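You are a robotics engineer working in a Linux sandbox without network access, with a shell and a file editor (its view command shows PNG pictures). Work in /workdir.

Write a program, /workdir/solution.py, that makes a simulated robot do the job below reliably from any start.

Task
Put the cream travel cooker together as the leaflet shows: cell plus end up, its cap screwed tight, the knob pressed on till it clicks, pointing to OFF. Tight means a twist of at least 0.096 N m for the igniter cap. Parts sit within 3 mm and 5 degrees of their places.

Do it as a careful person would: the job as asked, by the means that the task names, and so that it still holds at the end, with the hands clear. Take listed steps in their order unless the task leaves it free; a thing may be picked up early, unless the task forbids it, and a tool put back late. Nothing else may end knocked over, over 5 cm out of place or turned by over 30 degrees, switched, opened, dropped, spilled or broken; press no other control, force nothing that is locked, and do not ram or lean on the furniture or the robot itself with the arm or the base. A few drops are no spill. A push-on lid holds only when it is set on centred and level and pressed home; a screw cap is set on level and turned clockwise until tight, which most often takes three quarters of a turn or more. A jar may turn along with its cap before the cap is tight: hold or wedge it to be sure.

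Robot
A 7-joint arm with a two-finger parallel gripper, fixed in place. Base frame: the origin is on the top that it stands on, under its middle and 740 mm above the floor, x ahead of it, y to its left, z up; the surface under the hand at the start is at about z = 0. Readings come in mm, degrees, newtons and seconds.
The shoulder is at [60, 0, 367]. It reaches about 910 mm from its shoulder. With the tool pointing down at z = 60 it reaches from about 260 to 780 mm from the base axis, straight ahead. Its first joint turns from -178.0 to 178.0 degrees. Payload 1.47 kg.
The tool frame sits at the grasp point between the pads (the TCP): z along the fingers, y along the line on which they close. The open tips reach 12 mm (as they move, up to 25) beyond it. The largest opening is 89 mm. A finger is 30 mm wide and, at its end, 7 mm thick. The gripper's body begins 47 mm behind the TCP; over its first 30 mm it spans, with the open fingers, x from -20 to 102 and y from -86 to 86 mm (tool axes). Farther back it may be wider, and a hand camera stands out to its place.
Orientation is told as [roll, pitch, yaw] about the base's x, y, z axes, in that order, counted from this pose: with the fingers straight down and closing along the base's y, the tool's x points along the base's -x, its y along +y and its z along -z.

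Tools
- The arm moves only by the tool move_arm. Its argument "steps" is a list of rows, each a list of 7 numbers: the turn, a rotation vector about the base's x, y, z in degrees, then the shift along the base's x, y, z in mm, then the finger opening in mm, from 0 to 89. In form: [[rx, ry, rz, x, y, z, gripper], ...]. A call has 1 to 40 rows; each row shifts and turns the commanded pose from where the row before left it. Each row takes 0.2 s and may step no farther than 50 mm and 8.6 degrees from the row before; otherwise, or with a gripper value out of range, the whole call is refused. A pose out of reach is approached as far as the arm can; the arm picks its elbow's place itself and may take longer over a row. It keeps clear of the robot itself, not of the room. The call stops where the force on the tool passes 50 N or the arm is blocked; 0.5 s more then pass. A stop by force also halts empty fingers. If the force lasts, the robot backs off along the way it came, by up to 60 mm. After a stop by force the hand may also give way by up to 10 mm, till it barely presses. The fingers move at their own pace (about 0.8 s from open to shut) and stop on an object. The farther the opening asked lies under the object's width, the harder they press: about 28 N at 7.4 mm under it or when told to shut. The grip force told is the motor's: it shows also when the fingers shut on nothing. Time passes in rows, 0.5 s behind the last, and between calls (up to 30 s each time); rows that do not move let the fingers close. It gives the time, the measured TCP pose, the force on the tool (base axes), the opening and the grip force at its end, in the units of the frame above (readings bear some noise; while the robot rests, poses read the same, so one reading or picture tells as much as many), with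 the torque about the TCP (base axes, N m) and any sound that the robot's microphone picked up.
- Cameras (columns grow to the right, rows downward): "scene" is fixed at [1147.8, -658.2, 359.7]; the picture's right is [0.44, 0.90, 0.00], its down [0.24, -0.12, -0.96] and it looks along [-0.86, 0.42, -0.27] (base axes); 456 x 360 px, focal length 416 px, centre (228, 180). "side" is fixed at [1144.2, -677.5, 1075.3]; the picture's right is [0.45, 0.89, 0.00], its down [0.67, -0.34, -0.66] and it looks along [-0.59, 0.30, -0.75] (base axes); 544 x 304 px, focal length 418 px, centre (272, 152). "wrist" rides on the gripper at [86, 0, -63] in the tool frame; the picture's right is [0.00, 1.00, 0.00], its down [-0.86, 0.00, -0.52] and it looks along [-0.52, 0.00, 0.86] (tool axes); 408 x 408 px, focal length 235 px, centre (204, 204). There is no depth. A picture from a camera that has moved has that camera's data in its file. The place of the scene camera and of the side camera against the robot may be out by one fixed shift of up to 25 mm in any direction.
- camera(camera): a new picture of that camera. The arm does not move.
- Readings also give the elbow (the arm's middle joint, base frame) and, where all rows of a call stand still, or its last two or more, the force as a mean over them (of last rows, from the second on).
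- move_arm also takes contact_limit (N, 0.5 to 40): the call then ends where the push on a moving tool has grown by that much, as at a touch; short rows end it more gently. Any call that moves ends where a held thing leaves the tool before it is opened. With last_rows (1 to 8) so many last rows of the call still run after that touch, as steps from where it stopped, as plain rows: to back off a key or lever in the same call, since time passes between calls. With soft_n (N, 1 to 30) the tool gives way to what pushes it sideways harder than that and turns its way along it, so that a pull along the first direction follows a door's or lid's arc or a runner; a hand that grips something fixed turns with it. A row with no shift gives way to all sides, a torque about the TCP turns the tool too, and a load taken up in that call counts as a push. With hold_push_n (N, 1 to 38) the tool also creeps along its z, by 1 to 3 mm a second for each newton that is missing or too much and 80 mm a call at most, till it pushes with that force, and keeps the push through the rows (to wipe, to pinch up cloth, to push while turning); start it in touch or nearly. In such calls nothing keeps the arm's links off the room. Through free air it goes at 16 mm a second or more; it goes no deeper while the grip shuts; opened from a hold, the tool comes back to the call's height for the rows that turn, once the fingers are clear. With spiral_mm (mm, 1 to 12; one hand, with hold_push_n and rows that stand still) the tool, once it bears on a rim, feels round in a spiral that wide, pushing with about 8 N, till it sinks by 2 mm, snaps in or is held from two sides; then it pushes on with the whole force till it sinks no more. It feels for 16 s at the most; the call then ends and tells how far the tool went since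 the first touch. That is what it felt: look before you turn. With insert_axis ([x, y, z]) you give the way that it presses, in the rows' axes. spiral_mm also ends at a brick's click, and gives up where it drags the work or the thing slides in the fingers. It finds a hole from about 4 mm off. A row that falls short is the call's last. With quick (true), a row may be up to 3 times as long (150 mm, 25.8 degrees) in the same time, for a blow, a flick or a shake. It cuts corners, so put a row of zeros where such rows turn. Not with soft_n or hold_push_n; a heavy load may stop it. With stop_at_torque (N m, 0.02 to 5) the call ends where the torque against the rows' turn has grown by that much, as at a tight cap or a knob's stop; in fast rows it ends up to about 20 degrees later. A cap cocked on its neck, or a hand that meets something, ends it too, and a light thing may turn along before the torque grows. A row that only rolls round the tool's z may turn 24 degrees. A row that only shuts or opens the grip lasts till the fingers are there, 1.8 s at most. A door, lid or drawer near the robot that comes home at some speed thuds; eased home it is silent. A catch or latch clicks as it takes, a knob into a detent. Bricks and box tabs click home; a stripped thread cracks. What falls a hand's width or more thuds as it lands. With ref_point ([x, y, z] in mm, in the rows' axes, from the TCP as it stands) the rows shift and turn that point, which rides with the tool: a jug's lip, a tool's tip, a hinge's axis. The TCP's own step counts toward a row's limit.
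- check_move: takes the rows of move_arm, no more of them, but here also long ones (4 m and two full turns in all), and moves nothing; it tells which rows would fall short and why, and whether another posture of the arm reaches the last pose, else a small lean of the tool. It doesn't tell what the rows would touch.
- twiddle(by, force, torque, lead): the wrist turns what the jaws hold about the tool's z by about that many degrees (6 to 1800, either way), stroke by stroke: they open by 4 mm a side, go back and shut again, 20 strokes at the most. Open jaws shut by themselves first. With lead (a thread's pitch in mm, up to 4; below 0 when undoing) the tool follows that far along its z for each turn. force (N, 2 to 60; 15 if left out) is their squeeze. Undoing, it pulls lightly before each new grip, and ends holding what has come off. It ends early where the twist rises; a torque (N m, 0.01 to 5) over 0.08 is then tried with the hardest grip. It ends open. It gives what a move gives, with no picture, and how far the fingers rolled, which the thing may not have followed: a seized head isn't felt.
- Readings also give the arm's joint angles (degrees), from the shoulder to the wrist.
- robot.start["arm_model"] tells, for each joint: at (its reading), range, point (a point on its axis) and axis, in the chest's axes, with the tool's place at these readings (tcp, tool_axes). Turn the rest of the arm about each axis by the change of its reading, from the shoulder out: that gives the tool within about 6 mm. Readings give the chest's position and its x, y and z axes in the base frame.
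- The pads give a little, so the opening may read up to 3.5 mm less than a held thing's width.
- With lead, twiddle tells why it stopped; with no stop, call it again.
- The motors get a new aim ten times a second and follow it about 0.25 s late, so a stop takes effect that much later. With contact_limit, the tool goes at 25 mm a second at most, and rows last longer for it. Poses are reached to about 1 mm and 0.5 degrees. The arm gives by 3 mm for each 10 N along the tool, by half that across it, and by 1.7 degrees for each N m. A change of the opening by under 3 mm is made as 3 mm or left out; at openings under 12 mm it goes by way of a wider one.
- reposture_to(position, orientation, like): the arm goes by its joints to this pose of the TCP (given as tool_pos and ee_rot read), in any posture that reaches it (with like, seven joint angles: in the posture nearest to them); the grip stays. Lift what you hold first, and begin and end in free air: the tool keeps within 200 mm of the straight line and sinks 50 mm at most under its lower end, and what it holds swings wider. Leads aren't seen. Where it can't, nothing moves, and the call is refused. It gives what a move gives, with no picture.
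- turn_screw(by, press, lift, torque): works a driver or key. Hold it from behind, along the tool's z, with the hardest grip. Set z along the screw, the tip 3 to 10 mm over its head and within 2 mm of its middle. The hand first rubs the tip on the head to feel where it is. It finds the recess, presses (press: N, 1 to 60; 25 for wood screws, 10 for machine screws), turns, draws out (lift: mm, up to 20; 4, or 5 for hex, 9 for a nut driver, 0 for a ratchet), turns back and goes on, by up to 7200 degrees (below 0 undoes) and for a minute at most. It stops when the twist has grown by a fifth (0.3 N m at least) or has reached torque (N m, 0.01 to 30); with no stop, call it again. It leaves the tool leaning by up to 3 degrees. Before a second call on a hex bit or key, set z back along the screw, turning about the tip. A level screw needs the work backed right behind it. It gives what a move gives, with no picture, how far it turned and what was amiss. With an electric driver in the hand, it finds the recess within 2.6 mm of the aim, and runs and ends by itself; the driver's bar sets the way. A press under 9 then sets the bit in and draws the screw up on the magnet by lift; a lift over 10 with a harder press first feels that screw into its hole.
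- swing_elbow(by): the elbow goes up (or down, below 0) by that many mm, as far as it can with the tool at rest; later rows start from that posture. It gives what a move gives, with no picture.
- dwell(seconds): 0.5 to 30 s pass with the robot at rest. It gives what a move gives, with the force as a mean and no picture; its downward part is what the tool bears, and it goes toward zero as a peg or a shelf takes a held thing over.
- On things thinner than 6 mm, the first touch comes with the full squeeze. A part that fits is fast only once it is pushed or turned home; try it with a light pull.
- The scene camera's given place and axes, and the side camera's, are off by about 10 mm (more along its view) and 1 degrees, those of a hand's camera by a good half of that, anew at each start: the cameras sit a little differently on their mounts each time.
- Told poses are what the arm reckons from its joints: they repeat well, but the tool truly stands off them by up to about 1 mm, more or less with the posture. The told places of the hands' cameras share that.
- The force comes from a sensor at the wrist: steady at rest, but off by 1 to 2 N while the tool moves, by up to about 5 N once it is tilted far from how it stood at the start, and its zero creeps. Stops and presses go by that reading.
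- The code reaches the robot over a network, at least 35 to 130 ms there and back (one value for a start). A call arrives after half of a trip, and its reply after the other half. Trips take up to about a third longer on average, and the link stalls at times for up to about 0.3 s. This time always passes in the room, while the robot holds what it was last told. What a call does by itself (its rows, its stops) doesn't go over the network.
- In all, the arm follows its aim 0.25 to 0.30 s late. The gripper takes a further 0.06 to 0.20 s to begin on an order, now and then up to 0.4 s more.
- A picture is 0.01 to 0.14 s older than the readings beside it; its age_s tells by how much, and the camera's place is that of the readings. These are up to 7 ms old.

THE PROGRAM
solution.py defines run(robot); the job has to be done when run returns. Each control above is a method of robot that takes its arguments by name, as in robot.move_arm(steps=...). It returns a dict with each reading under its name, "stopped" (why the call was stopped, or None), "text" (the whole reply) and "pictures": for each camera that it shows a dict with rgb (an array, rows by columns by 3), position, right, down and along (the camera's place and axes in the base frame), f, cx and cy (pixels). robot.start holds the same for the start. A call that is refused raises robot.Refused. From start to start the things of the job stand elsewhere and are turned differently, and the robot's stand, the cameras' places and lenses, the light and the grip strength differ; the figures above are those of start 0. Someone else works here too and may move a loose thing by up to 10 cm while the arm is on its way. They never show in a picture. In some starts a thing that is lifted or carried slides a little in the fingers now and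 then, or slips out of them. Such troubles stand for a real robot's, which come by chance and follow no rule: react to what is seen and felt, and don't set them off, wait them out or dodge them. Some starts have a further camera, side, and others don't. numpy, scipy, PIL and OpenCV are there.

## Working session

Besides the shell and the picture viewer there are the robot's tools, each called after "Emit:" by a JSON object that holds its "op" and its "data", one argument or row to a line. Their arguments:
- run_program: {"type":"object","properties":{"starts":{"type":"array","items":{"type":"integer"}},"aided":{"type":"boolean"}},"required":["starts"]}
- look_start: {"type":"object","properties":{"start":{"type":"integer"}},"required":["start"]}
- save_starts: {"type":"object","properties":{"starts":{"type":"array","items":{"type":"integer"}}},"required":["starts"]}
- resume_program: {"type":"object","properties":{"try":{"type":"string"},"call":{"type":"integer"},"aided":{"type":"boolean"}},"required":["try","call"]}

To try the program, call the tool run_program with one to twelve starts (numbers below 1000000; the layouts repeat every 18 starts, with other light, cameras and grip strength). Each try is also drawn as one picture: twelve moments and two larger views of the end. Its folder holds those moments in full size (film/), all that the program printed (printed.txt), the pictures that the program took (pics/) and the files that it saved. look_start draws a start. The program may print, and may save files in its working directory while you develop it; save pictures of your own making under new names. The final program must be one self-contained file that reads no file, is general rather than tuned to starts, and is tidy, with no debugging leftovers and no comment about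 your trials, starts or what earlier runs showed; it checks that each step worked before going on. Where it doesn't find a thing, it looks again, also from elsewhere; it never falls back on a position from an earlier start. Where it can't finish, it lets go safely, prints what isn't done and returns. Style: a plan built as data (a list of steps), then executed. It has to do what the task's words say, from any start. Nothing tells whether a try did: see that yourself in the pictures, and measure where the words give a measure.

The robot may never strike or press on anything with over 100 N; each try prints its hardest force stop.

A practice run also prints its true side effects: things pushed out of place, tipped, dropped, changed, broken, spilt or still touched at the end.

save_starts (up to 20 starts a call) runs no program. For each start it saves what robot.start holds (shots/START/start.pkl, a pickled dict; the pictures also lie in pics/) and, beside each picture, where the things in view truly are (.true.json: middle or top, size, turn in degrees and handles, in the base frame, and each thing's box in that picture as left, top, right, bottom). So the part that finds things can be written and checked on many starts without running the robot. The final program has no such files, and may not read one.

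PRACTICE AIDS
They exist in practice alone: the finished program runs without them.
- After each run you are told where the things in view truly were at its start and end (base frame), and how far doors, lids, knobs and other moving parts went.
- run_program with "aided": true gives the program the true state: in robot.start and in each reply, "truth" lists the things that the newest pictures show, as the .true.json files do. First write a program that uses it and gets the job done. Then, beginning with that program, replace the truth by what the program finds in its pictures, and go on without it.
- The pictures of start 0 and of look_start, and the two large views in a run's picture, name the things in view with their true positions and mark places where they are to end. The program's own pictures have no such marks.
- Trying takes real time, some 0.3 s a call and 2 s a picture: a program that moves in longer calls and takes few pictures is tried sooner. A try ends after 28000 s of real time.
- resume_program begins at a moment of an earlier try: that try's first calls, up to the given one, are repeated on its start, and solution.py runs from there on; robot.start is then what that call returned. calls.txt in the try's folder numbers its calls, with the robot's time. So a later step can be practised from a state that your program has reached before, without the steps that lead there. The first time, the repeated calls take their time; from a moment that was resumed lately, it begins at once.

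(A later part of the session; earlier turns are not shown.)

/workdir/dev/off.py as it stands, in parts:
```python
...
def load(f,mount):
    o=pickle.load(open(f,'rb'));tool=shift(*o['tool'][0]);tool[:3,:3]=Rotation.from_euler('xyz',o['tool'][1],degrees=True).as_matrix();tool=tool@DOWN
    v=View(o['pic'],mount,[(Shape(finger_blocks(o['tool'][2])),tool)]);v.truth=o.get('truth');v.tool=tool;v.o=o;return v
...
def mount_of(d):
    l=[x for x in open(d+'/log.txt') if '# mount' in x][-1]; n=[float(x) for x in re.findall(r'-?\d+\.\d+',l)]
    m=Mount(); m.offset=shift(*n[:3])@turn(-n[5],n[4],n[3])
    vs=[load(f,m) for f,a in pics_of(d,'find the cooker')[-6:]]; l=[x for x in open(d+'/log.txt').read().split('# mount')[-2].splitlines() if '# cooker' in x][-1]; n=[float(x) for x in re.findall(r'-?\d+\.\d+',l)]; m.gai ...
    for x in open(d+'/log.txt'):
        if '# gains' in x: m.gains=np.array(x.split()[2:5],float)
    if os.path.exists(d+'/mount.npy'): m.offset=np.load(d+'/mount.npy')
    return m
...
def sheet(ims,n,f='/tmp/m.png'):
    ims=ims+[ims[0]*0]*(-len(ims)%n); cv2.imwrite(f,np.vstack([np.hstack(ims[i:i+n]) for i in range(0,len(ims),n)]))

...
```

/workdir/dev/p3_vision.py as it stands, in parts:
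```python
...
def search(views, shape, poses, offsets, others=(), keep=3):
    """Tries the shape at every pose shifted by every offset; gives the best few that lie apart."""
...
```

```bash
cd /workdir && for s in 53 36; do echo "=== $s"; n=$(grep -n "PRACTICE DROP" runs/020_start$s/log.txt | tail -1 | cut -d: -f1); sed -n "$n,\$p" runs/020_start$s/log.txt | cut -c1-260 | head -75; done
```

```text
=== 53
   # TROUBLE PRACTICE DROP
294 t603 3x[0 0 0 0] g0  -> [427.7 -110.5 129.5] [-0.1 -0.1 152.2] F[-0.1 0.4 -0.2] T[-0.07 -0.02 0.00] gap 0.0/22 q [0 147 11 7] el651 
295 t605 3x[0 0 0 0] g14  -> [427.6 -110.5 129.4] [-0.1 -0.1 152.2] F[-0.1 0.4 -0.2] T[-0.07 -0.02 0.00] gap 13.9/0 q [0 147 11 7] el651 
296 t608 10x[0 -0 0 40] g14 {'contact_limit': 12} -> [427.6 -110.5 169.3] [-0.1 -0.1 152.2] F[0.0 0.3 -0.3] T[-0.05 -0.02 0.00] gap 13.9/0 q [0 146 11 0] el660 
   # == press the knob on, pointing to OFF locate
297 t611 12x[-69 -5 -39 66] g89  -> [423.0 -149.1 235.8] [0.0 -0.2 83.5] F[-0.1 0.4 -0.4] T[-0.06 -0.02 0.00] gap 88.7/0 q [-1 141 74 -7] el664 
298 t612 3x[-0 -0 -0 -0] g89  -> [422.2 -150.0 235.3] [0.0 -0.2 83.5] F[0.0 0.3 -0.3] T[-0.05 -0.01 0.00] gap 88.7/0 q [-1 141 74 -7] el664 
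299 pic
300 t617 24x[160 23 76 -0] g89  -> [445.1 -74.0 234.8] [0.0 0.0 -116.5] F[-0.1 0.3 -0.4] T[-0.05 -0.03 0.00] gap 88.7/0 q [-5 141 -74 -7] el664 
301 t618 3x[-0 0 -0 0] g89  -> [445.0 -74.1 234.7] [0.0 0.0 -116.5] F[-0.2 0.2 -0.2] T[-0.04 -0.05 0.00] gap 88.7/0 q [-5 141 -74 -7] el664 
302 pic
303 t622 13x[-80 20 -47 0] g89  -> [466.1 -121.5 234.9] [-0.1 0.0 163.5] F[-0.1 0.3 -0.3] T[-0.05 -0.03 0.01] gap 88.7/0 q [-6 135 -0 -1] el661 
304 t623 3x[-0 -0 0 0] g89  -> [466.1 -121.4 234.9] [-0.1 0.0 163.6] F[-0.1 0.3 -0.3] T[-0.05 -0.03 0.01] gap 88.7/0 q [-6 135 -0 -1] el661 
305 pic
   # seated [0.2 0.0 -0.3] yaw -0.0 zax [-0.0 -0.0] 0.00
   # knob [421.2 -100.7 29.7] yaw 176.8 zax [16.5 -0.9] 0.73 tilt 163.45 0.71 0.75 0.75   ERR [-1.7 0.1 0.2] yaw -155.2 true tilt 162
   # == press the knob on, pointing to OFF stand_up
   # grasp [433.1 -101.4 35.0] yaw -3.2 zax [-27.4 1.5] 53.48 9.28 27.45 46.00 90.00
306 t655 7x[13 11 18 -116] g89  -> [476.3 -103.8 119.8] [0.4 -27.4 176.6] F[-0.3 0.4 -0.5] T[-0.05 -0.03 0.05] gap 88.7/0 q [-1 110 -6 31] el590 
307 t656 3x[0 0 0 -0] g89  -> [477.1 -104.3 119.5] [0.4 -27.4 176.6] F[-0.2 0.5 -0.4] T[-0.07 -0.03 0.05] gap 88.7/0 q [-1 109 -6 31] el590 
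308 pic
   # knob [420.7 -100.3 29.7] yaw 176.1 zax [16.5 -1.1] 0.67   ERR [-2.2 0.5 0.2] yaw -155.9 true tilt 162
   # grasp [432.6 -101.0 35.1] yaw -3.3 zax [-27.4 1.3] 52.25 9.08 27.45 46.00 90.00
309 t659 3x[-0 -21 2 -10] g89  -> [455.6 -101.6 109.6] [0.4 -27.4 176.6] F[-0.2 0.5 -0.4] T[-0.06 -0.03 0.05] gap 88.7/0 q [-1 115 -6 29] el596 
310 t660 4x[-0 -0 -0 -30] g89  -> [455.8 -102.1 79.3] [0.4 -27.4 176.6] F[-0.4 0.4 -0.4] T[-0.06 -0.05 0.05] gap 88.7/0 q [-1 114 -6 34] el582 
311 pic
   # knob [420.2 -100.1 29.7] yaw 175.9 zax [16.5 -1.3] 0.64   ERR [-2.7 0.6 0.2] yaw -156.1 true tilt 162
312 t662 3x[0 0 0 0] g50  -> [455.7 -102.2 79.4] [0.4 -27.4 176.6] F[-0.5 0.4 -0.4] T[-0.06 -0.06 0.05] gap 50.0/0 q [-1 114 -6 34] el582 
313 t666 19x[-0 -23 1 -44] g50 {'contact_limit': 5} -> [436.4 -100.8 44.1] [0.7 -27.3 176.6] F[-0.3 0.5 -0.3] T[-0.05 -0.02 0.04] gap 50.0/0 q [-2 118 -5 36] el573 !! stopped in row 16: TOUCH
   # TROUBLE the fingers met something on their way in
314 t667 3x[0 0 0 0] g50  -> [436.8 -100.7 44.5] [0.5 -27.7 176.1] F[-0.2 1.4 0.6] T[-0.14 -0.05 0.07] gap 49.6/0 q [-2 118 -5 36] el572 
315 t670 11x[0 0 0 40] g50 {'contact_limit': 12} -> [436.9 -101.3 83.8] [0.3 -27.7 176.2] F[-0.2 0.5 -0.5] T[-0.06 -0.01 0.05] gap 50.0/0 q [-2 119 -6 31] el592 
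   # == press the knob on, pointing to OFF locate
   # == press the knob on, pointing to OFF stand_up
   # grasp [432.1 -100.8 35.2] yaw -3.5 zax [-27.4 1.2] 59.97 8.86 27.45 46.00 90.00
316 t672 4x[0 0 0 30] g89  -> [436.1 -100.9 113.8] [0.4 -27.6 176.2] F[-0.4 0.4 -0.5] T[-0.06 -0.04 0.05] gap 88.7/0 q [-2 119 -6 26] el606 
317 t674 4x[0 39 -2 6] g89  -> [475.8 -102.3 119.6] [0.4 -27.6 176.7] F[-0.3 0.6 -0.5] T[-0.08 -0.03 0.06] gap 88.7/0 q [-1 110 -6 31] el590 
318 t675 3x[-0 0 -0 -0] g89  -> [475.6 -102.3 119.7] [0.6 -27.2 176.5] F[-0.4 0.6 -0.3] T[-0.07 -0.07 0.06] gap 88.7/0 q [-1 110 -6 31] el591 
319 pic
   # knob [420.5 -100.4 29.7] yaw 176.6 zax [16.5 -1.4] 0.67   ERR [-2.4 0.4 0.2] yaw -155.4 true tilt 162
   # grasp [432.4 -101.0 35.2] yaw -3.6 zax [-27.4 1.1] 59.18 8.84 27.46 46.00 90.00
320 t677 3x[-0 -20 1 -10] g89  -> [455.6 -102.5 109.3] [0.6 -27.1 176.5] F[-0.4 0.6 -0.4] T[-0.08 -0.04 0.06] gap 88.7/0 q [-1 115 -6 29] el597 
321 t678 3x[-0 -0 0 -30] g89  -> [455.2 -101.3 79.9] [0.4 -27.5 176.7] F[-0.4 0.5 -0.3] T[-0.08 -0.05 0.06] gap 88.7/0 q [-1 114 -6 33] el583 
322 pic
   # knob [420.3 -100.2 29.7] yaw 177.2 zax [16.5 -1.3] 0.63   ERR [-2.6 0.6 0.2] yaw -154.8 true tilt 162
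323 t681 3x[0 0 0 0] g50  -> [455.1 -101.3 79.9] [0.4 -27.5 176.6] F[-0.4 0.6 -0.5] T[-0.08 -0.04 0.06] gap 50.0/0 q [-1 115 -6 33] el583 
324 t684 19x[-0 -23 1 -44] g50 {'contact_limit': 5} -> [436.0 -101.0 44.7] [0.5 -27.5 176.6] F[-0.8 1.2 0.4] T[-0.11 -0.07 0.04] gap 49.6/0 q [-2 118 -6 36] el573 !! stopped in row 16: TOUCH
   # TROUBLE the fingers met something on their way in
325 t686 3x[0 0 0 0] g50  -> [436.4 -101.1 44.8] [0.4 -27.5 176.6] F[-0.7 1.1 0.1] T[-0.10 -0.07 0.05] gap 50.0/0 q [-2 118 -6 36] el573 
326 t688 11x[0 0 0 40] g50 {'contact_limit': 12} -> [436.7 -101.3 84.0] [0.4 -27.5 176.7] F[-0.3 0.6 -0.5] T[-0.08 -0.02 0.06] gap 50.0/0 q [-2 119 -6 30] el593 
   # == press the knob on, pointing to OFF locate
   # == press the knob on, pointing to OFF stand_up
   # grasp [434.1 -101.0 35.1] yaw -3.6 zax [-35.4 1.6] 67.73 8.38 35.45 38.00 90.00
327 t691 4x[0 0 0 30] g89  -> [436.7 -101.6 114.3] [0.4 -27.5 176.6] F[-0.3 0.5 -0.5] T[-0.07 -0.02 0.05] gap 88.7/0 q [-2 119 -6 26] el607 
328 t692 4x[-0 52 -2 -0] g89  -> [489.0 -103.8 114.3] [0.4 -35.2 176.1] F[-0.4 0.4 -0.3] T[-0.05 -0.05 0.06] gap 88.7/0 q [-2 97 -6 40] el557 
329 t694 3x[0 0 0 -2] g89  -> [488.9 -103.5 113.0] [0.4 -35.2 176.6] F[-0.2 0.4 -0.4] T[-0.05 -0.01 0.06] gap 88.7/0 q [-1 97 -6 40] el556 
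330 pic
   # knob [420.5 -100.4 29.7] yaw 176.1 zax [16.5 -1.5] 0.62   ERR [-2.3 0.3 0.2] yaw -155.9 true tilt 162
   # grasp [434.4 -101.2 35.2] yaw -3.7 zax [-35.4 1.5] 66.91 8.23 35.46 38.00 90.00
331 t696 3x[-0 -26 1 -7] g89  -> [463.1 -102.6 106.1] [0.6 -35.5 176.2] F[-0.3 0.5 -0.3] T[-0.06 -0.03 0.07] gap 88.7/0 q [-2 104 -6 37] el569 
332 t698 4x[0 0 0 -30] g89  -> [463.3 -102.7 75.8] [0.6 -35.5 176.2] F[-0.4 0.5 -0.4] T[-0.06 -0.03 0.07] gap 88.7/0 q [-2 103 -5 41] el553 
333 pic
   # knob [419.5 -100.1 29.7] yaw 177.9 zax [16.5 -1.2] 0.51   ERR [-3.3 0.7 0.2] yaw -154.1 true tilt 162
334 t700 3x[0 0 0 0] g50  -> [463.3 -102.7 75.9] [0.6 -35.5 176.2] F[-0.2 0.5 -0.4] T[-0.07 -0.01 0.07] gap 50.0/0 q [-2 103 -5 41] el553 
335 t703 19x[0 -29 1 -41] g50 {'contact_limit': 5} -> [441.7 -101.1 43.3] [0.8 -35.4 176.1] F[-0.3 1.2 0.8] T[-0.15 -0.05 0.09] gap 50.0/0 q [-2 108 -5 42] el548 !! stopped in row 16: TOUCH
   # TROUBLE the fingers met something on their way in
336 t705 3x[0 0 0 0] g50  -> [441.0 -101.3 44.0] [0.8 -35.5 176.2] F[0.3 0.9 -0.1] T[-0.09 -0.02 0.10] gap 50.0/0 q [-2 108 -5 42] el548 
337 t707 11x[0 0 0 40] g50 {'contact_limit': 12} -> [440.8 -101.5 83.5] [0.6 -35.5 176.2] F[-0.3 0.5 -0.4] T[-0.07 -0.03 0.07] gap 50.0/0 q [-2 109 -6 37] el570 
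   # == press the knob on, pointing to OFF locate
   # == press the knob on, pointing to OFF stand_up
   # grasp [425.3 -100.4 33.0] yaw -3.3 zax [0.5 -0.3] 69.93 12.03 0.60 56.00 108.00
338 t710 4x[0 0 0 30] g89  -> [440.9 -101.7 113.4] [0.6 -35.5 176.2] F[-0.1 0.6 -0.4] T[-0.07 0.00 0.07] gap 88.7/0 q [-2 110 -6 33] el584 
339 t712 7x[0 -16 2 15] g89  -> [423.8 -100.0 127.6] [0.2 0.6 176.9] F[-0.2 0.3 -0.5] T[-0.05 -0.05 0.00] gap 88.7/0 q [-2 149 -12 6] el652 
340 t713 3x[-0 0 0 0] g89  -> [424.1 -100.1 127.6] [0.2 0.6 176.9] F[-0.2 0.4 -0.6] T[-0.06 -0.04 0.00] gap 88.7/0 q [-2 149 -12 6] el652 
341 pic
=== 36
   # TROUBLE PRACTICE DROP
183 t323 3x[0 0 0 0] g0  -> [419.8 -281.6 170.7] [-0.3 0.2 147.4] F[0.3 0.0 -0.4] T[0.00 0.04 -0.01] gap 0.0/23 q [0 131 -6 12] el643 
184 t324 3x[0 0 0 0] g14  -> [419.8 -281.6 170.7] [-0.3 0.2 147.4] F[0.3 0.0 -0.6] T[0.00 0.04 0.00] gap 14.0/0 q [0 131 -6 12] el643 
185 t327 11x[0 0 0 40] g14 {'contact_limit': 12} -> [419.3 -281.8 209.6] [-0.3 0.2 147.4] F[0.2 0.2 -0.4] T[-0.03 0.02 0.00] gap 14.0/0 q [0 130 -6 7] el651 
   # == put the cell in, plus end up locate
186 t330 14x[-85 -19 -34 25] g89  -> [400.4 -315.7 234.9] [-0.2 -0.1 62.3] F[0.2 0.1 -0.4] T[-0.02 0.03 0.01] gap 88.9/0 q [-8 126 74 6] el653 
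187 t332 3x[-0 -0 0 0] g89  -> [400.4 -315.5 234.8] [-0.2 -0.1 62.3] F[0.2 0.2 -0.5] T[-0.04 0.03 0.01] gap 88.9/0 q [-8 126 74 6] el653 
188 pic
189 t337 24x[160 48 62 0] g89  -> [449.1 -252.8 235.2] [0.1 -0.1 -138.0] F[0.1 0.1 -0.4] T[-0.03 0.00 0.01] gap 88.9/0 q [2 126 -75 6] el653 
190 t338 3x[0 -0 -0 -0] g89  -> [449.1 -252.8 235.2] [0.1 -0.1 -138.0] F[0.1 0.0 -0.4] T[-0.01 0.00 0.01] gap 88.9/0 q [2 126 -75 6] el653 
191 pic
192 t342 13x[-80 2 -52 -0] g89  -> [450.5 -304.5 235.0] [-0.1 0.0 142.0] F[0.2 0.1 -0.5] T[-0.02 0.02 0.00] gap 88.9/0 q [-1 119 -0 11] el644 
193 t343 3x[0 0 -0 0] g89  -> [450.5 -304.5 235.0] [-0.1 0.0 142.0] F[0.2 0.1 -0.4] T[-0.02 0.01 0.00] gap 88.9/0 q [-1 119 -0 11] el644 
194 pic
   # seated [-0.3 0.0 0.5] yaw -0.0 zax [0.7 0.3] 0.02
   # cell [450.1 -321.5 6.8] yaw -7.0 zax [70.5 -6.6] 0.42 tilt 71.73 0.44 0.46 0.29   ERR [0.7 1.6 -0.3] yaw -43.0 true tilt 70
   # == put the cell in, plus end up stand_up
   # grasp [484.2 -325.7 31.5] yaw -7.0 zax [-23.5 2.8] 21.11 25.91 23.73 48.00 0.00
195 t375 8x[30 72 -26 -117] g89  -> [521.6 -330.3 118.9] [0.0 -23.4 173.2] F[0.3 -0.3 -0.3] T[0.03 0.09 0.00] gap 88.9/0 q [1 74 -20 51] el510 
196 t376 3x[-0 0 -0 -0] g89  -> [522.5 -330.2 118.7] [0.1 -23.9 173.1] F[0.4 -0.1 -0.4] T[0.01 0.11 0.00] gap 88.9/0 q [1 73 -20 52] el507 
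197 pic
   # cell [449.4 -321.8 6.8] yaw -6.1 zax [70.8 -5.8] 0.59   ERR [-0.0 1.7 -0.3] yaw -42.1 true tilt 70
   # grasp [483.5 -325.4 31.5] yaw -6.3 zax [-23.6 2.2] 21.11 26.47 23.73 48.00 0.00
198 t379 4x[1 -19 3 -41] g89  -> [503.3 -327.0 77.4] [0.1 -23.8 173.6] F[0.4 -0.1 -0.3] T[0.01 0.10 0.00] gap 88.9/0 q [1 80 -20 52] el505 
199 t380 3x[0 0 -0 -0] g89  -> [503.5 -327.1 77.5] [0.1 -23.8 173.6] F[0.3 -0.2 -0.3] T[0.02 0.08 0.01] gap 88.9/0 q [1 80 -20 52] el506 
200 pic
   # cell [449.1 -321.7 6.8] yaw -7.3 zax [70.7 -6.1] 0.57   ERR [-0.3 1.7 -0.3] yaw -43.3 true tilt 70
201 t383 3x[0 0 0 0] g32  -> [503.4 -327.8 77.5] [0.4 -23.7 173.5] F[0.2 -0.2 -0.2] T[0.02 0.07 0.00] gap 31.5/0 q [1 80 -20 52] el506 
202 t387 19x[-0 -20 2 -46] g32 {'contact_limit': 5} -> [486.9 -326.4 38.1] [0.7 -23.5 173.5] F[0.5 0.2 0.3] T[0.01 0.06 0.01] gap 31.5/0 q [0 85 -19 54] el498 !! stopped in row 17: TOUCH
   # TROUBLE the fingers met something on their way in
203 t388 3x[0 0 0 0] g32  -> [486.8 -326.5 38.1] [0.6 -23.5 173.5] F[0.6 0.3 0.1] T[-0.01 0.06 0.01] gap 31.5/0 q [0 85 -19 54] el498 
204 t390 11x[0 0 0 40] g32 {'contact_limit': 12} -> [486.6 -326.5 77.5] [0.6 -23.5 173.5] F[0.5 -0.2 -0.3] T[0.01 0.11 0.00] gap 31.5/0 q [0 86 -20 49] el520 
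   # == put the cell in, plus end up locate
   # == put the cell in, plus end up stand_up
   # grasp [483.2 -325.5 31.5] yaw 173.5 zax [-23.6 2.4] 26.94 -153.72 23.73 42.00 6.00
205 t393 3x[0 0 0 15] g89  -> [486.0 -325.9 93.1] [0.4 -23.7 173.6] F[0.0 -0.3 -0.5] T[0.02 0.06 -0.01] gap 88.9/0 q [0 86 -20 47] el527 
206 t399 27x[-165 35 -3 26] g89  -> [521.0 -328.9 117.2] [-0.2 23.8 -6.5] F[0.3 -0.2 -0.3] T[0.00 0.09 0.00] gap 88.9/0 q [-35 74 144 57] el489 
207 t400 swing_e {'by': 300} -> [521.2 -328.8 117.5] [-0.2 23.8 -6.4] F[0.1 -0.5 -0.2] T[0.05 0.05 -0.03] gap 88.9/0 q [-15 75 153 52] el506 !! out of reach, approached as far as the arm can: row 1
208 t401 repostu  -> [521.5 -328.5 117.7] [-0.1 23.7 -6.4] F[0.3 -0.2 0.0] T[0.01 0.07 0.00] gap 88.9/0 q [-7 75 156 51] el509 
209 t402 3x[0 0 0 0] g89  -> [521.1 -328.9 117.3] [-0.1 23.8 -6.4] F[0.5 -0.3 -0.4] T[0.03 0.11 -0.01] gap 88.9/0 q [-8 75 156 52] el509 
210 t404 3x[-0 0 -1 1] g89  -> [521.2 -329.1 118.6] [-0.1 23.8 -6.4] F[0.2 -0.2 -0.3] T[0.02 0.07 0.01] gap 88.9/0 q [-8 75 156 51] el509 
211 pic
   # cell [450.1 -320.9 6.8] yaw -8.1 zax [70.3 -7.1] 0.46   ERR [0.7 2.0 -0.3] yaw -44.1 true tilt 70
   # grasp [484.2 -325.4 31.5] yaw 172.6 zax [-23.5 3.1] 26.97 -154.45 23.73 42.00 6.00
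212 t406 4x[-1 -17 1 -41] g89  -> [503.8 -328.4 77.1] [-0.1 23.8 -7.6] F[0.4 -0.2 -0.3] T[0.01 0.11 0.00] gap 88.9/0 q [-8 80 157 53] el503 
213 t408 3x[0 0 0 0] g89  -> [504.9 -328.1 76.9] [-0.1 23.8 -7.6] F[0.5 0.0 -0.3] T[-0.01 0.10 0.00] gap 88.9/0 q [-8 79 157 53] el502 
214 pic
   # cell [450.2 -321.2 6.8] yaw -6.5 zax [70.5 -6.7] 0.45   ERR [0.8 1.9 -0.3] yaw -42.5 true tilt 70
215 t410 3x[0 0 0 0] g32  -> [504.9 -328.1 76.9] [-0.1 23.8 -7.6] F[0.4 0.0 -0.2] T[-0.01 0.10 0.01] gap 32.5/0 q [-8 79 157 53] el502 
216 t414 19x[0 -20 3 -46] g32 {'contact_limit': 5} -> [487.2 -326.2 38.1] [-0.2 23.8 -7.1] F[0.3 0.0 0.6] T[0.02 0.08 0.00] gap 32.5/0 q [-7 84 157 54] el495 !! stopped in row 17: TOUCH
   # TROUBLE the fingers met something on their way in
217 t415 3x[0 0 0 0] g32  -> [487.2 -326.1 38.2] [-0.2 23.8 -7.1] F[0.5 -0.2 0.1] T[0.01 0.10 0.01] gap 32.5/0 q [-7 84 157 54] el495 
218 t418 11x[0 0 0 40] g32 {'contact_limit': 12} -> [487.1 -325.8 77.4] [-0.1 23.8 -7.1] F[0.3 -0.1 -0.5] T[-0.01 0.09 0.01] gap 32.5/0 q [-8 85 157 50] el517 
   # == put the cell in, plus end up locate
   # == put the cell in, plus end up stand_up
   # grasp [482.1 -325.2 32.2] yaw -7.0 zax [-15.6 1.9] 28.10 27.31 15.73 56.00 0.00
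219 t421 3x[0 0 0 15] g89  -> [486.7 -325.9 92.5] [0.3 23.8 -6.9] F[0.3 -0.1 -0.3] T[0.01 0.08 0.01] gap 88.9/0 q [-8 86 156 48] el524 
220 t427 27x[169 21 -2 31] g89  -> [507.3 -328.3 122.7] [0.0 -16.1 172.9] F[0.3 -0.2 -0.6] T[0.02 0.07 0.01] gap 88.9/0 q [27 89 -10 46] el538 
221 t428 swing_e {'by': 300} -> [507.2 -328.4 122.6] [0.0 -16.1 172.9] F[0.4 -0.2 -0.5] T[0.01 0.09 0.01] gap 88.9/0 q [23 89 -12 44] el542 !! out of reach, approached as far as the arm can: row 1
222 t429 swing_e {'by': 300} -> [507.3 -328.2 122.7] [0.0 -16.1 172.9] F[0.4 -0.2 -0.5] T[0.02 0.10 0.00] gap 88.9/0 q [12 90 -16 43] el548 !! out of reach, approached as far as the arm can: row 1
223 t430 3x[0 0 -0 1] g89  -> [507.0 -328.4 123.9] [-0.1 -15.6 172.9] F[0.3 -0.1 -0.5] T[0.00 0.08 0.00] gap 88.9/0 q [12 90 -17 42] el549 
224 pic
   # cell [449.3 -321.8 6.8] yaw -6.2 zax [70.7 -5.9] 0.51   ERR [-0.1 1.6 -0.3] yaw -42.2 true tilt 70
   # grasp [481.2 -325.2 32.2] yaw -6.4 zax [-15.7 1.5] 28.11 27.87 15.73 56.00 0.00
225 t433 4x[1 -12 2 -44] g89  -> [495.1 -326.0 79.8] [0.3 -15.7 173.8] F[0.4 0.0 -0.3] T[-0.01 0.07 0.00] gap 88.9/0 q [11 94 -16 45] el538 
226 t435 3x[-0 -0 -0 0] g89  -> [495.0 -326.9 79.9] [0.3 -15.7 173.8] F[0.3 -0.1 -0.3] T[-0.01 0.06 0.01] gap 88.9/0 q [11 93 -16 45] el537 
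227 pic
   # cell [449.2 -321.6 6.8] yaw -6.9 zax [70.7 -5.9] 0.61   ERR [-0.2 1.9 -0.3] yaw -42.9 true tilt 70
228 t437 3x[0 0 0 0] g32  -> [495.1 -326.9 79.9] [0.3 -15.7 173.8] F[0.4 -0.1 -0.3] T[0.00 0.08 0.00] gap 31.5/0 q [11 93 -16 45] el537 
229 t441 19x[-0 -14 2 -48] g32 {'contact_limit': 5} -> [483.1 -326.1 38.0] [0.4 -15.7 173.8] F[0.5 0.6 0.8] T[0.01 0.04 0.01] gap 31.5/0 q [10 95 -16 49] el522 !! stopped in row 18: TOUCH
   # TROUBLE the fingers met something on their way in
230 t442 3x[0 0 0 0] g32  -> [483.0 -326.4 37.9] [0.3 -15.6 173.8] F[0.9 0.7 0.8] T[0.00 0.06 0.02] gap 31.5/0 q [10 95 -16 49] el522 
231 t445 11x[0 0 0 40] g32 {'contact_limit': 12} -> [483.3 -326.4 77.0] [0.3 -15.7 173.8] F[0.2 -0.1 -0.5] T[0.02 0.06 0.00] gap 31.5/0 q [10 96 -17 44] el543 
   # == put the cell in, plus end up locate
   # == put the cell in, plus end up stand_up
```

```bash
cd /workdir && cat > /tmp/a1.py <<'E'
exec(open('/workdir/dev/off.py').read())
ims=[]
for d,ns in (('020_start53',(305,311)),('020_start36',(194,200))):
    d='/workdir/runs/'+d; m=mount_of(d)
    print([l for l in open(d+'/log.txt') if '# tray' in l])
    for n in ns:
        v=load(d+'/v%03d.pkl'%n,m); t=v.truth['second draining tray']; print(t)
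        ims.append(v.o['pic']['rgb'][...,::-1].copy())
sheet(ims,4)
print(list(v.truth))
E
python3 /tmp/a1.py
```

```text
['   # tray [322.4 4.0 -0.0] yaw 83.9 zax [-0.0 -0.0] 0.52\n']
{'name': 'second draining tray', 'centre': [323.0, 4.0, 6.0], 'size': [240.0, 250.0, 11.0], 'yaw': 85.0, 'tilt': 0, 'foot_top_z': [0.0, 11.0]}
{'name': 'second draining tray', 'centre': [323.0, 4.0, 6.0], 'size': [240.0, 250.0, 11.0], 'yaw': 85.0, 'tilt': 0, 'foot_top_z': [0.0, 11.0]}
['   # tray [608.9 -324.5 -0.0] yaw 0.3 zax [0.0 -0.0] 0.58\n']
{'name': 'second draining tray', 'centre': [602.0, -326.0, 6.0], 'size': [240.0, 250.0, 11.0], 'yaw': 1.0, 'tilt': 0, 'foot_top_z': [0.0, 11.0]}
{'name': 'second draining tray', 'centre': [602.0, -326.0, 6.0], 'size': [240.0, 250.0, 11.0], 'yaw': 1.0, 'tilt': 0, 'foot_top_z': [0.0, 11.0]}
['cream travel cooker', 'steel spill bowl', 'grey burner', 'brass flame crown', 'black trivet', 'igniter cell', 'igniter cap', 'red gas knob', 'cooker leaflet', 'second draining tray', 'cell holder', 'first draining tray', 'letter p block', 'letter r block', 'letter z block', 'letter a block', 'letter s block', 'second letter tray']
```

View /tmp/m.png

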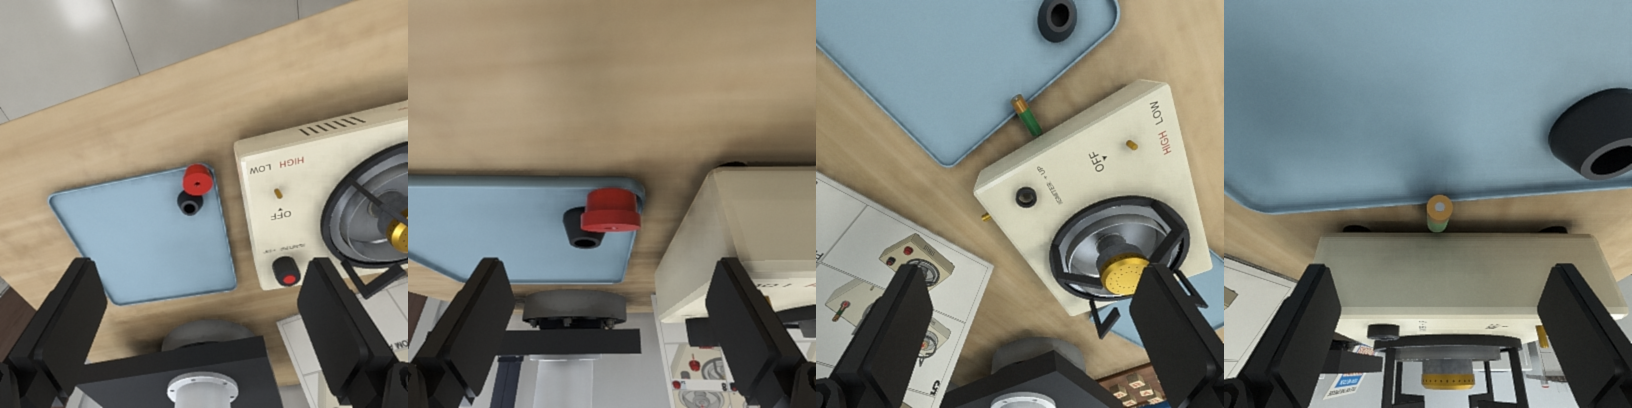

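```bash
cd /workdir && for s in 24 37 43; do echo "=== $s"; n=$(grep -n "PRACTICE DROP" runs/020_start$s/log.txt | tail -1 | cut -d: -f1); sed -n "$((n-3)),\$p" runs/020_start$s/log.txt | grep -v "3x\[" | grep -v seated| cut -c1-200 | grep "#\|pic\|!!" | tr '\n' '~' | sed 's/pic~/pic /g' | tr '~' '\n' | head -24; done
```

```text
=== 24
   # TROUBLE PRACTICE DROP
   # == set the flame crown on top locate
150 pic 153 pic 156 pic    # crown [445.3 -255.1 19.3] yaw -143.9 zax [0.9 0.6] 0.77 tilt 178.91 0.77 0.76 0.69   ERR [1.4 -1.0 -0.7] yaw -163.9 true tilt 180
159 pic 162 pic 165 pic    # crown [445.3 -254.3 18.9] yaw 79.9 zax [-0.0 -0.1] 0.77 tilt 179.87 0.81 0.75 0.75   ERR [1.2 -0.3 -1.1] yaw 59.9 true tilt 180
   # == set the flame crown on top stand_up
   # grasp [452.0 -246.3 25.8] yaw -130.2 zax [-30.5 -37.1] 1.85 -119.53 52.11 38.00 90.00
170 pic    # crown [445.2 -254.6 18.9] yaw 79.8 zax [-0.0 -0.1] 0.75   ERR [1.2 -0.6 -1.1] yaw 59.8 true tilt 180
   # grasp [451.9 -246.6 25.8] yaw -130.2 zax [-30.5 -37.1] 1.85 -119.50 52.11 38.00 90.00
172 t386 swing_e {'by': 300} -> [476.7 -216.3 56.2] [-0.4 51.8 49.5] F[-0.6 0.0 0.8] T[0.06 -0.13 0.04] gap 88.7/0 q [-20 102 144 51] el513 !! out of reach, approached as far as the arm can: row 1
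173 t387 swing_e {'by': 300} -> [476.7 -216.3 56.2] [-0.4 51.8 49.5] F[-0.7 0.4 0.9] T[0.03 -0.14 0.08] gap 88.7/0 q [-12 102 148 50] el518 !! out of reach, approached as far as the arm can: row 1
175 pic    # crown [444.9 -254.6 18.9] yaw 79.8 zax [-0.0 -0.1] 0.77   ERR [0.9 -0.6 -1.1] yaw 59.8 true tilt 180
178 pic    # crown [445.3 -254.5 18.9] yaw 79.8 zax [-0.0 -0.1] 0.84   ERR [1.3 -0.6 -1.1] yaw 59.8 true tilt 180
180 pic    # hold [0.8 -1.5 12.9] yaw 136.7 zax [-52.1 0.1] 
   # crown [446.0 -255.3 18.9] yaw 79.9 zax [-0.0 -0.1]    ERR [1.0 -0.4 -1.1] yaw 58.9 true tilt 180
182 pic    # hold [0.2 -1.5 12.6] yaw 138.3 zax [-49.2 0.5] 0.83
   # crown [446.6 -255.5 53.2] yaw 79.9 zax [-2.2 -2.1]    ERR [1.2 -0.9 -0.8] yaw 58.9 true tilt 180
188 pic    # hold [1.0 0.1 13.0] yaw 136.9 zax [-50.5 2.4] 0.74
   # crown [278.0 -21.1 62.1] yaw -45.9 zax [-48.3 -41.6]    ERR [-0.4 -0.8 0.4] yaw -169.9 true tilt 87
190 t417 20x[0 -0 -0 -26] g0 {'contact_limit': 3} -> [284.2 -15.4 43.7] [0.0 -39.5 -142.5] F[-0.5 1.0 0.7] T[-0.03 -0.18 0.09] gap 57.5/27 q [-11 146 -11 26] el608 !! stopped in row 16: TOUCH
195 t428 swing_e {'by': 300} -> [272.2 -66.4 234.1] [0.1 0.0 92.9] F[-0.2 0.5 0.5] T[-0.08 -0.04 -0.01] gap 88.7/0 q [-15 171 80 -49] el596 !! out of reach, approached as far as the arm can: row 1
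196 t429 swing_e {'by': 300} -> [272.2 -66.4 234.0] [0.0 0.0 92.9] F[-0.2 0.5 0.4] T[-0.09 -0.05 0.00] gap 88.7/0 q [-4 171 72 -48] el601 !! out of reach, approached as far as the arm can: row 1
198 pic 200 t437 swing_e {'by': 300} -> [283.2 12.3 234.3] [0.2 -0.1 -107.3] F[0.1 0.7 0.7] T[-0.11 0.00 -0.01] gap 88.7/0 q [-14 171 -59 -49] el597 !! out of reach, approached as far as the arm can: row 1
201 t438 swing_e {'by': 300} -> [283.2 12.4 234.5] [0.2 0.0 -107.3] F[0.0 0.6 0.4] T[-0.10 -0.02 0.00] gap 88.7/0 q [-14 171 -59 -49] el597 !! out of reach, approached as far as the arm can: row 1
202 t439 swing_e {'by': 300} -> [283.2 12.4 234.4] [0.2 0.0 -107.3] F[0.0 0.6 0.6] T[-0.09 -0.01 0.00] gap 88.7/0 q [-14 171 -59 -49] el597 !! out of reach, approached as far as the arm can: row 1
=== 37
   # TROUBLE PRACTICE DROP
   # == set the flame crown on top locate
119 pic 122 pic 125 pic    # crown [398.0 108.2 32.4] yaw 39.1 zax [50.9 39.1] 0.28 tilt 89.79 0.42 0.21 0.19   ERR [-0.3 1.5 -0.5] yaw -90.9 true tilt 90
128 pic 133 pic 136 pic    # crown [0.0 0.0 0.0] yaw 0.0 zax [0.0 0.0] 0.00 tilt 0.00 0.00 0.00 0.00   ERR [-406.0 -113.0 -23.0] yaw -130.0 true tilt 90
138 t314 swing_e {'by': 300} -> [249.2 86.5 230.0] [9.6 -1.8 135.5] F[0.1 0.0 0.0] T[0.01 0.01 0.01] gap 88.9/0 q [21 166 59 -42] el617 !! out of reach, approached as far as the arm can: row 1
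139 t315 swing_e {'by': 300} -> [248.9 86.5 229.9] [9.6 -1.8 135.5] F[0.4 -0.3 0.2] T[0.05 0.06 0.00] gap 88.9/0 q [12 166 64 -41] el623 !! out of reach, approached as far as the arm can: row 1
141 pic 144 pic 147 pic    # crown [0.0 0.0 0.0] yaw 0.0 zax [0.0 0.0] 0.00 tilt 0.00 0.00 0.00 0.00   ERR [-406.0 -113.0 -23.0] yaw -130.0 true tilt 90
150 pic 155 pic 158 pic    # crown [458.1 121.7 53.3] yaw -113.7 zax [-17.1 -42.1] 0.14 tilt 47.06 0.31 0.11 0.02   ERR [49.1 2.0 27.1] yaw 116.3 true tilt 90
161 pic 164 pic 167 pic    # crown [425.6 144.2 60.6] yaw 157.6 zax [-40.9 15.7] 0.16 tilt 45.12 0.39 0.03 0.05   ERR [13.1 33.9 34.7] yaw 27.6 true tilt 90
170 t457 swing_e {'by': 300} -> [163.9 -162.5 295.0] [0.0 0.0 54.7] F[0.3 0.4 0.1] T[-0.06 0.06 0.01] gap 88.9/0 q [-28 165 97 -70] el509 !! out of reach, approached as far as the arm can: row 1
171 t458 swing_e {'by': 300} -> [163.9 -162.5 295.0] [0.0 0.0 54.7] F[0.0 0.0 0.3] T[0.00 0.01 0.01] gap 88.9/0 q [-28 165 97 -70] el509 !! out of reach, approached as far as the arm can: row 1
172 t459 swing_e {'by': 300} -> [163.9 -162.5 295.0] [0.0 0.0 54.7] F[0.3 0.3 0.2] T[-0.04 0.06 0.01] gap 88.9/0 q [-28 165 97 -70] el509 !! out of reach, approached as far as the arm can: row 1
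173 t460 swing_e {'by': 300} -> [163.9 -162.5 295.0] [0.0 0.0 54.7] F[0.5 0.2 0.1] T[-0.03 0.08 0.01] gap 88.9/0 q [-28 165 97 -70] el509 !! out of reach, approached as far as the arm can: row 1
175 pic 177 t466 24x[159 84 25 1] g89  -> [175.1 -161.3 302.7] [2.0 -0.9 81.7] F[0.2 -0.2 0.0] T[0.03 0.04 0.00] gap 88.9/0 q [-32 161 77 -69] el514 !! the forearm leant on something, up to 59 N | hardest pre
   # TROUBLE stopped in row 6: the arm was blocked (forearm on something outside); the commanded pose is now the measured one
179 t470 11x[0 0 0 40] g89 {'contact_limit': 12} -> [175.0 -161.2 342.2] [1.9 -0.9 81.7] F[0.4 0.0 0.3] T[-0.01 0.07 0.01] gap 88.9/0 q [-28 155 77 -68] el521 !! hardest press of base, trunk or arm so
   # == set the flame crown on top locate
180 t474 18x[33 249 215 -107] g89  -> [424.2 54.4 235.1] [-0.1 -0.1 114.9] F[0.4 0.1 0.5] T[-0.01 0.08 0.01] gap 88.9/0 q [-24 146 79 -13] el663 !! hardest press of base, trunk or arm so far: 58 N
181 t476 repostu  -> [424.1 54.4 235.4] [-0.1 -0.1 114.9] F[0.3 0.6 0.1] T[-0.08 0.06 0.00] gap 88.9/0 q [0 146 74 -12] el665 !! hardest press of base, trunk or arm so far: 58 N
184 pic 185 t483 24x[160 -20 76 0] g89  -> [402.7 129.9 234.4] [0.3 -0.1 -85.3] F[0.6 0.2 0.2] T[-0.04 0.09 0.01] gap 88.9/0 q [-8 146 -72 -12] el664 !! hardest press of base, trunk or arm so far: 58 N
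187 pic 190 pic    # crown [398.1 108.0 32.6] yaw 39.3 zax [50.7 39.3] 0.28 tilt 89.84 0.41 0.22 0.19   ERR [-0.2 1.4 -0.4] yaw -90.7 true tilt 90
191 t524 18x[-115 -46 -269 0] g89  -> [399.4 -168.6 234.7] [0.0 -0.2 79.6] F[0.2 0.4 0.2] T[-0.07 0.05 0.01] gap 88.9/0 q [-18 144 77 -10] el664 !! hardest press of base, trunk or arm so far: 58 N
192 t525 repostu  -> [399.5 -168.6 234.9] [0.0 -0.2 79.7] F[0.4 0.0 0.3] T[-0.01 0.07 0.02] gap 88.9/0 q [-0 144 74 -9] el665 !! hardest press of base, trunk or arm so far: 58 N
195 pic 196 t533 24x[160 28 74 -0] g89  -> [427.9 -95.4 234.5] [-0.1 0.3 -120.6] F[-0.3 0.1 0.0] T[-0.03 -0.03 0.01] gap 88.9/0 q [-8 144 -73 -9] el665 !! hardest press of base, trunk or arm so far: 58 N
=== 43
   # TROUBLE PRACTICE DROP
   # == put the cell in, plus end up locate
203 pic 206 pic 209 pic    # cell [0.0 0.0 0.0] yaw 0.0 zax [0.0 0.0] 0.00 tilt 0.00 0.00 0.00 0.00   ERR [-367.0 224.0 14.0] yaw 161.0 true tilt 90
214 pic 216 t428 swing_e {'by': 300} -> [427.7 -489.9 235.3] [0.1 0.1 -156.6] F[-0.2 -0.3 -0.5] T[0.06 -0.05 -0.03] gap 88.8/0 q [22 88 -68 34] el582 !! out of reach, approached as far as the arm can: row 1
220 pic 223 pic    # cell [453.2 -418.9 78.8] yaw -108.6 zax [-12.2 -39.0] 0.21 tilt 41.56 0.28 0.11 0.21   ERR [80.9 -210.6 86.6] yaw 52.4 true tilt 90
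225 t472 swing_e {'by': 300} -> [136.8 -306.8 235.0] [0.0 0.1 31.2] F[-0.1 -0.6 -0.4] T[0.10 -0.02 -0.02] gap 88.8/0 q [-8 155 76 -23] el657 !! out of reach, approached as far as the arm can: row 1
227 pic 229 t480 swing_e {'by': 300} -> [210.7 -277.6 234.9] [0.1 -0.3 -169.1] F[0.2 -0.3 -0.5] T[0.06 0.01 -0.02] gap 88.8/0 q [-8 155 -68 -23] el657 !! out of reach, approached as far as the arm can: row 1
231 pic 234 pic    # cell [49.9 -393.7 79.0] yaw -97.3 zax [-0.8 -6.5] 0.45 tilt 6.56 0.58 0.31 0.40   ERR [-317.5 -172.5 92.9] yaw 63.7 true tilt 90
238 pic 244 pic 248 pic    # cell [46.7 -362.5 99.4] yaw -85.4 zax [4.1 -63.0] 0.35 tilt 63.32 0.41 0.52 0.02   ERR [-318.5 -160.8 99.6] yaw 75.6 true tilt 90
252 pic 254 t587 swing_e {'by': 300} -> [634.9 -253.5 234.7] [-0.3 0.1 -127.4] F[0.0 -0.4 -0.2] T[0.07 -0.02 -0.01] gap 88.8/0 q [29 81 -65 40] el564 !! out of reach, approached as far as the arm can: row 1
255 t588 swing_e {'by': 300} -> [634.8 -253.5 234.9] [-0.3 0.1 -127.4] F[-0.2 -0.4 -0.2] T[0.07 -0.03 -0.01] gap 88.8/0 q [18 82 -70 37] el570 !! out of reach, approached as far as the arm can: row 1
259 pic 262 pic    # cell [506.0 -423.4 18.9] yaw -176.8 zax [71.6 3.1] 0.45 tilt 108.08 0.40 0.49 0.37   ERR [162.7 -198.0 0.1] yaw -15.8 true tilt 90
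264 t631 swing_e {'by': 300} -> [483.8 -457.1 235.3] [-0.3 -0.1 56.6] F[-0.2 -0.3 -0.4] T[0.06 -0.04 -0.03] gap 88.8/0 q [-24 84 67 37] el573 !! out of reach, approached as far as the arm can: row 1
268 pic 270 t642 swing_e {'by': 300} -> [538.8 -399.5 235.0] [0.2 0.2 -144.0] F[-0.1 -0.3 -0.1] T[0.06 -0.04 -0.03] gap 88.8/0 q [18 84 -69 36] el576 !! out of reach, approached as far as the arm can: row 1
274 pic 277 pic    # cell [554.2 -411.2 42.5] yaw 71.7 zax [-8.8 -27.4] 0.13 tilt 151.04 0.17 0.21 0.00   ERR [183.4 -198.7 9.7] yaw -127.3 true tilt 90
280 pic 285 pic 288 pic    # cell [422.2 -51.4 49.4] yaw -46.4 zax [-26.6 28.1] 0.13 tilt 139.49 0.03 0.11 0.24   ERR [44.0 184.4 19.4] yaw 114.6 true tilt 90
```

```bash
cd /workdir && grep -n "pic$\|# crown" runs/020_start24/log.txt | sed -n '/:198 pic/,+12p' | cut -c1-200; cat > /tmp/a2.py <<'E'
exec(open('/workdir/dev/off.py').read())
ims=[]
for d,ns in (('020_start37',(119,122,125)),('020_start43',(203,206,209))):
    d='/workdir/runs/'+d; m=mount_of(d)
    for n in ns:
        v=load(d+'/v%03d.pkl'%n,m)
        ims.append(v.o['pic']['rgb'][...,::-1].copy())
sheet(ims,3)
E
python3 /tmp/a2.py
```

```text
299:198 pic
306:205 pic
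309:208 pic
311:   # crown [276.5 -17.8 32.7] yaw -142.3 zax [-52.3 -37.7] 0.29 tilt 89.60 0.29 0.41 0.17   ERR [0.6 -0.9 -0.2] yaw 89.7 true tilt 90
314:211 pic
321:218 pic
326:223 pic
328:   # crown [341.7 -222.2 43.8] yaw -90.3 zax [-0.2 -31.2] 0.09 tilt 31.22 0.10 0.14 0.01   ERR [73.7 -204.4 19.4] yaw 141.7 true tilt 90
333:228 pic
338:233 pic
341:236 pic
343:   # crown [320.0 -16.1 61.0] yaw -97.4 zax [-6.4 -58.3] 0.15 tilt 59.05 0.30 0.13 0.01   ERR [50.9 -1.6 33.1] yaw 134.6 true tilt 90
348:241 pic
```

View /tmp/m.png

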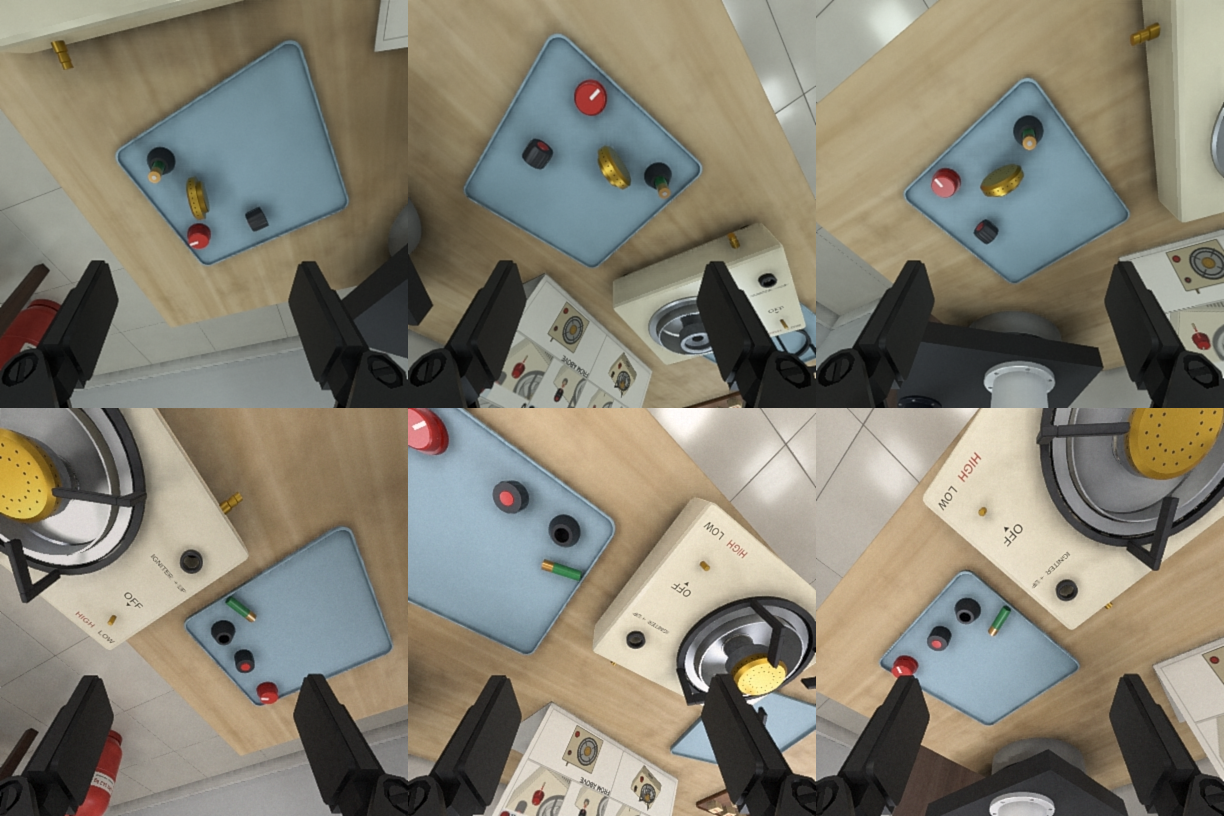

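```bash
cd /workdir && cat runs/020_start37/printed.txt | tail -20 | cut -c1-300; grep -m3 "leant" runs/020_start37/log.txt | cut -c150-500;  grep -m3 "leant" runs/016_start52/log.txt | cut -c1-500; cat > /tmp/a3.py <<'E'
import re,glob
for d in sorted(glob.glob('/workdir/runs/01[456]_*')+glob.glob('/workdir/runs/020_*')):
    cur='';best=[]
    for l in open(d+'/log.txt'):
        if '# == ' in l: cur=l.split('== ')[1].strip()
        m=re.search(r'-> \[(.*?)\].* q \[(-?\d+) (-?\d+) (-?\d+) (-?\d+)\]',l)
        if m: best.append((int(m[5]),int(m[2]),m[1],cur))
    print(d[-11:],min(best), min(b for b in best if 'locate' not in b[3])[0])
E
python3 /tmp/a3.py
```

```text
    ~~~~~~~~~~~^^^^^^^^^^^^^^^^^^^^^^^^^^^^^^^^^^^^^^^^^^^^^^^^^^^^^^^^^^^^^^^^^^^^^^^
                    + self.bench.crowding(option[1], OPEN))[1])
                    ^^^^^^^^^^^^^^^^^^^^^^^^^^^^^^^^^^^^^^^^^^^
  File "solution.py", line 1070, in travel
    arm.move(ends[1])
    ~~~~~~~~^^^^^^^^^
  File "solution.py", line 822, in move
    stopped = self.go(target, pace)
  File "solution.py", line 811, in go
    stopped = self.send(rows + [STILL] * 2, **options)
  File "solution.py", line 784, in send
    if self.call("move_arm", steps=rows[first:first + 40], **options)["stopped"]:
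       ~~~~~~~~~^^^^^^^^^^^^^^^^^^^^^^^^^^^^^^^^^^^^^^^^^^^^^^^^^^^^^
  File "solution.py", line 774, in call
    self.reading = getattr(self.robot, control)(**arguments)
                   ~~~~~~~~~~~~~~~~~~~~~~~~~~~~^^^^^^^^^^^^^
  File "solution.py", line 1576, in f
    if _time.time() - s._t0 > 2400: raise TimeoutError('practice limit')
                                    ^^^^^^^^^^^^^^^^^^^^^^^^^^^^^^^^^^^^
TimeoutError: practice limit
orearm leant on something, up to 59 N | hardest press of base, trunk or arm so far: 58 N | stopped in row 6: the arm was blocked (forearm on something outside); the commanded pose is now the measured one
orearm leant on something, up to 53 N | hardest press of base, trunk or arm so far: 58 N | stopped in row 6: the arm was blocked (forearm on something outside); the commanded pose is now the measured one
forearm leant on something, up to 73 N | hardest press of base, trunk or arm so far: 71 N | stopped in row 6: the arm was blocked (forearm on something outside); the commanded pose is now the measured one
107 t203 4x[-0 16 4 -42] g89  -> [776.0 -242.5 124.5] [0.1 21.9 -161.6] F[0.0 -0.3 -0.5] T[0.04 -0.02 0.01] gap 88.8/0 q [72 57 -20] el380 !! the forearm leant on something, up to 11 N
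109 t205 3x[0 0 0 0] g66  -> [775.6 -242.5 123.6] [0.2 21.9 -161.5] F[-0.3 -0.4 -0.5] T[0.06 -0.06 0.01] gap 65.9/0 q [71 58 -19] el379 !! the forearm leant on something, up to 11 N
110 t208 13x[-0 17 6 -47] g66 {'contact_limit': 5} -> [777.7 -247.1 129.0] [1.3 22.3 -161.7] F[-0.3 -0.5 -0.6] T[0.07 -0.06 0.01] gap 65.9/0 q [70 58 -19] el384 !! the forearm leant on something, up to 57 N | hardest press of base, trunk or arm so far: 57 N | stopped in row 6: the arm was blocked (forearm on something outside); the commanded pose is now the measured oneTraceback (most recent call last):
  File "/tmp/a3.py", line 8, in <module>
    print(d[-11:],min(best), min(b for b in best if 'locate' not in b[3])[0])
                  ~~~^^^^^^
ValueError: min() iterable argument is empty
```

```bash
cd /workdir && ls shots; ls shots/0 shots/0/pics; python3 - <<'E'
import pickle,cv2,numpy as np,glob
s=pickle.load(open('/workdir/shots/0/start.pkl','rb'))
print(s['arm_model'])
ims=[]
for i in range(18):
    s=pickle.load(open('/workdir/shots/%d/start.pkl'%i,'rb')); im=cv2.resize(s['pictures']['scene']['rgb'][...,::-1],(380,300)).copy(); cv2.putText(im,str(i),(5,25),0,1,(0,0,255),2); ims.append(im)
cv2.imwrite('/tmp/m.png',np.vstack([np.hstack((ims+[ims[0]*0]*2)[i:i+5]) for i in range(0,20,5)]))
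E
```

```text
0
1
10
11
12
13
14
15
16
17
18
2
20
21
22
23
24
25
26
27
28
29
3
30
31
32
33
34
35
4
5
6
7
8
9
shots/0:
pics
start.pkl

shots/0/pics:
000_scene.json
000_scene.png
000_scene.true.json
000_side.json
000_side.png
000_side.true.json
000_wrist.json
000_wrist.png
000_wrist.true.json
{'at': [-45.82, -16.14, 28.44, 126.08, 8.03, 68.52, 158.69], 'range': [[-175.0, 175.0], [-116.0, 118.0], [-175.0, 175.0], [-3.0, 181.0], [-175.0, 175.0], [-95.0, 178.0], [-175.0, 175.0]], 'point': [[60.0, 0.0, 0.0], [60.0, 0.0, 0.0], [3.3, 58.4, 281.5], [52.1, 44.0, 294.3], [379.0, -72.0, 239.5], [379.0, -72.0, 239.5], [449.5, -99.8, 142.4]], 'axis': [[0.0, 0.0, 1.0], [0.7172, 0.6969, 0.0], [-0.1937, 0.1993, 0.9606], [0.3119, 0.9409, -0.1324], [0.8658, -0.3388, -0.3682], [0.3634, 0.9316, -0.0026], [-0.003, -0.0016, -1.0]], 'slides': [False, False, False, False, False, False, False], 'tcp': [449.0, -100.0, -7.4], 'tool_axes': [[-1.0, 0.0, 0.003], [0.0, 1.0, -0.0016], [-0.003, -0.0016, -1.0]]}
```

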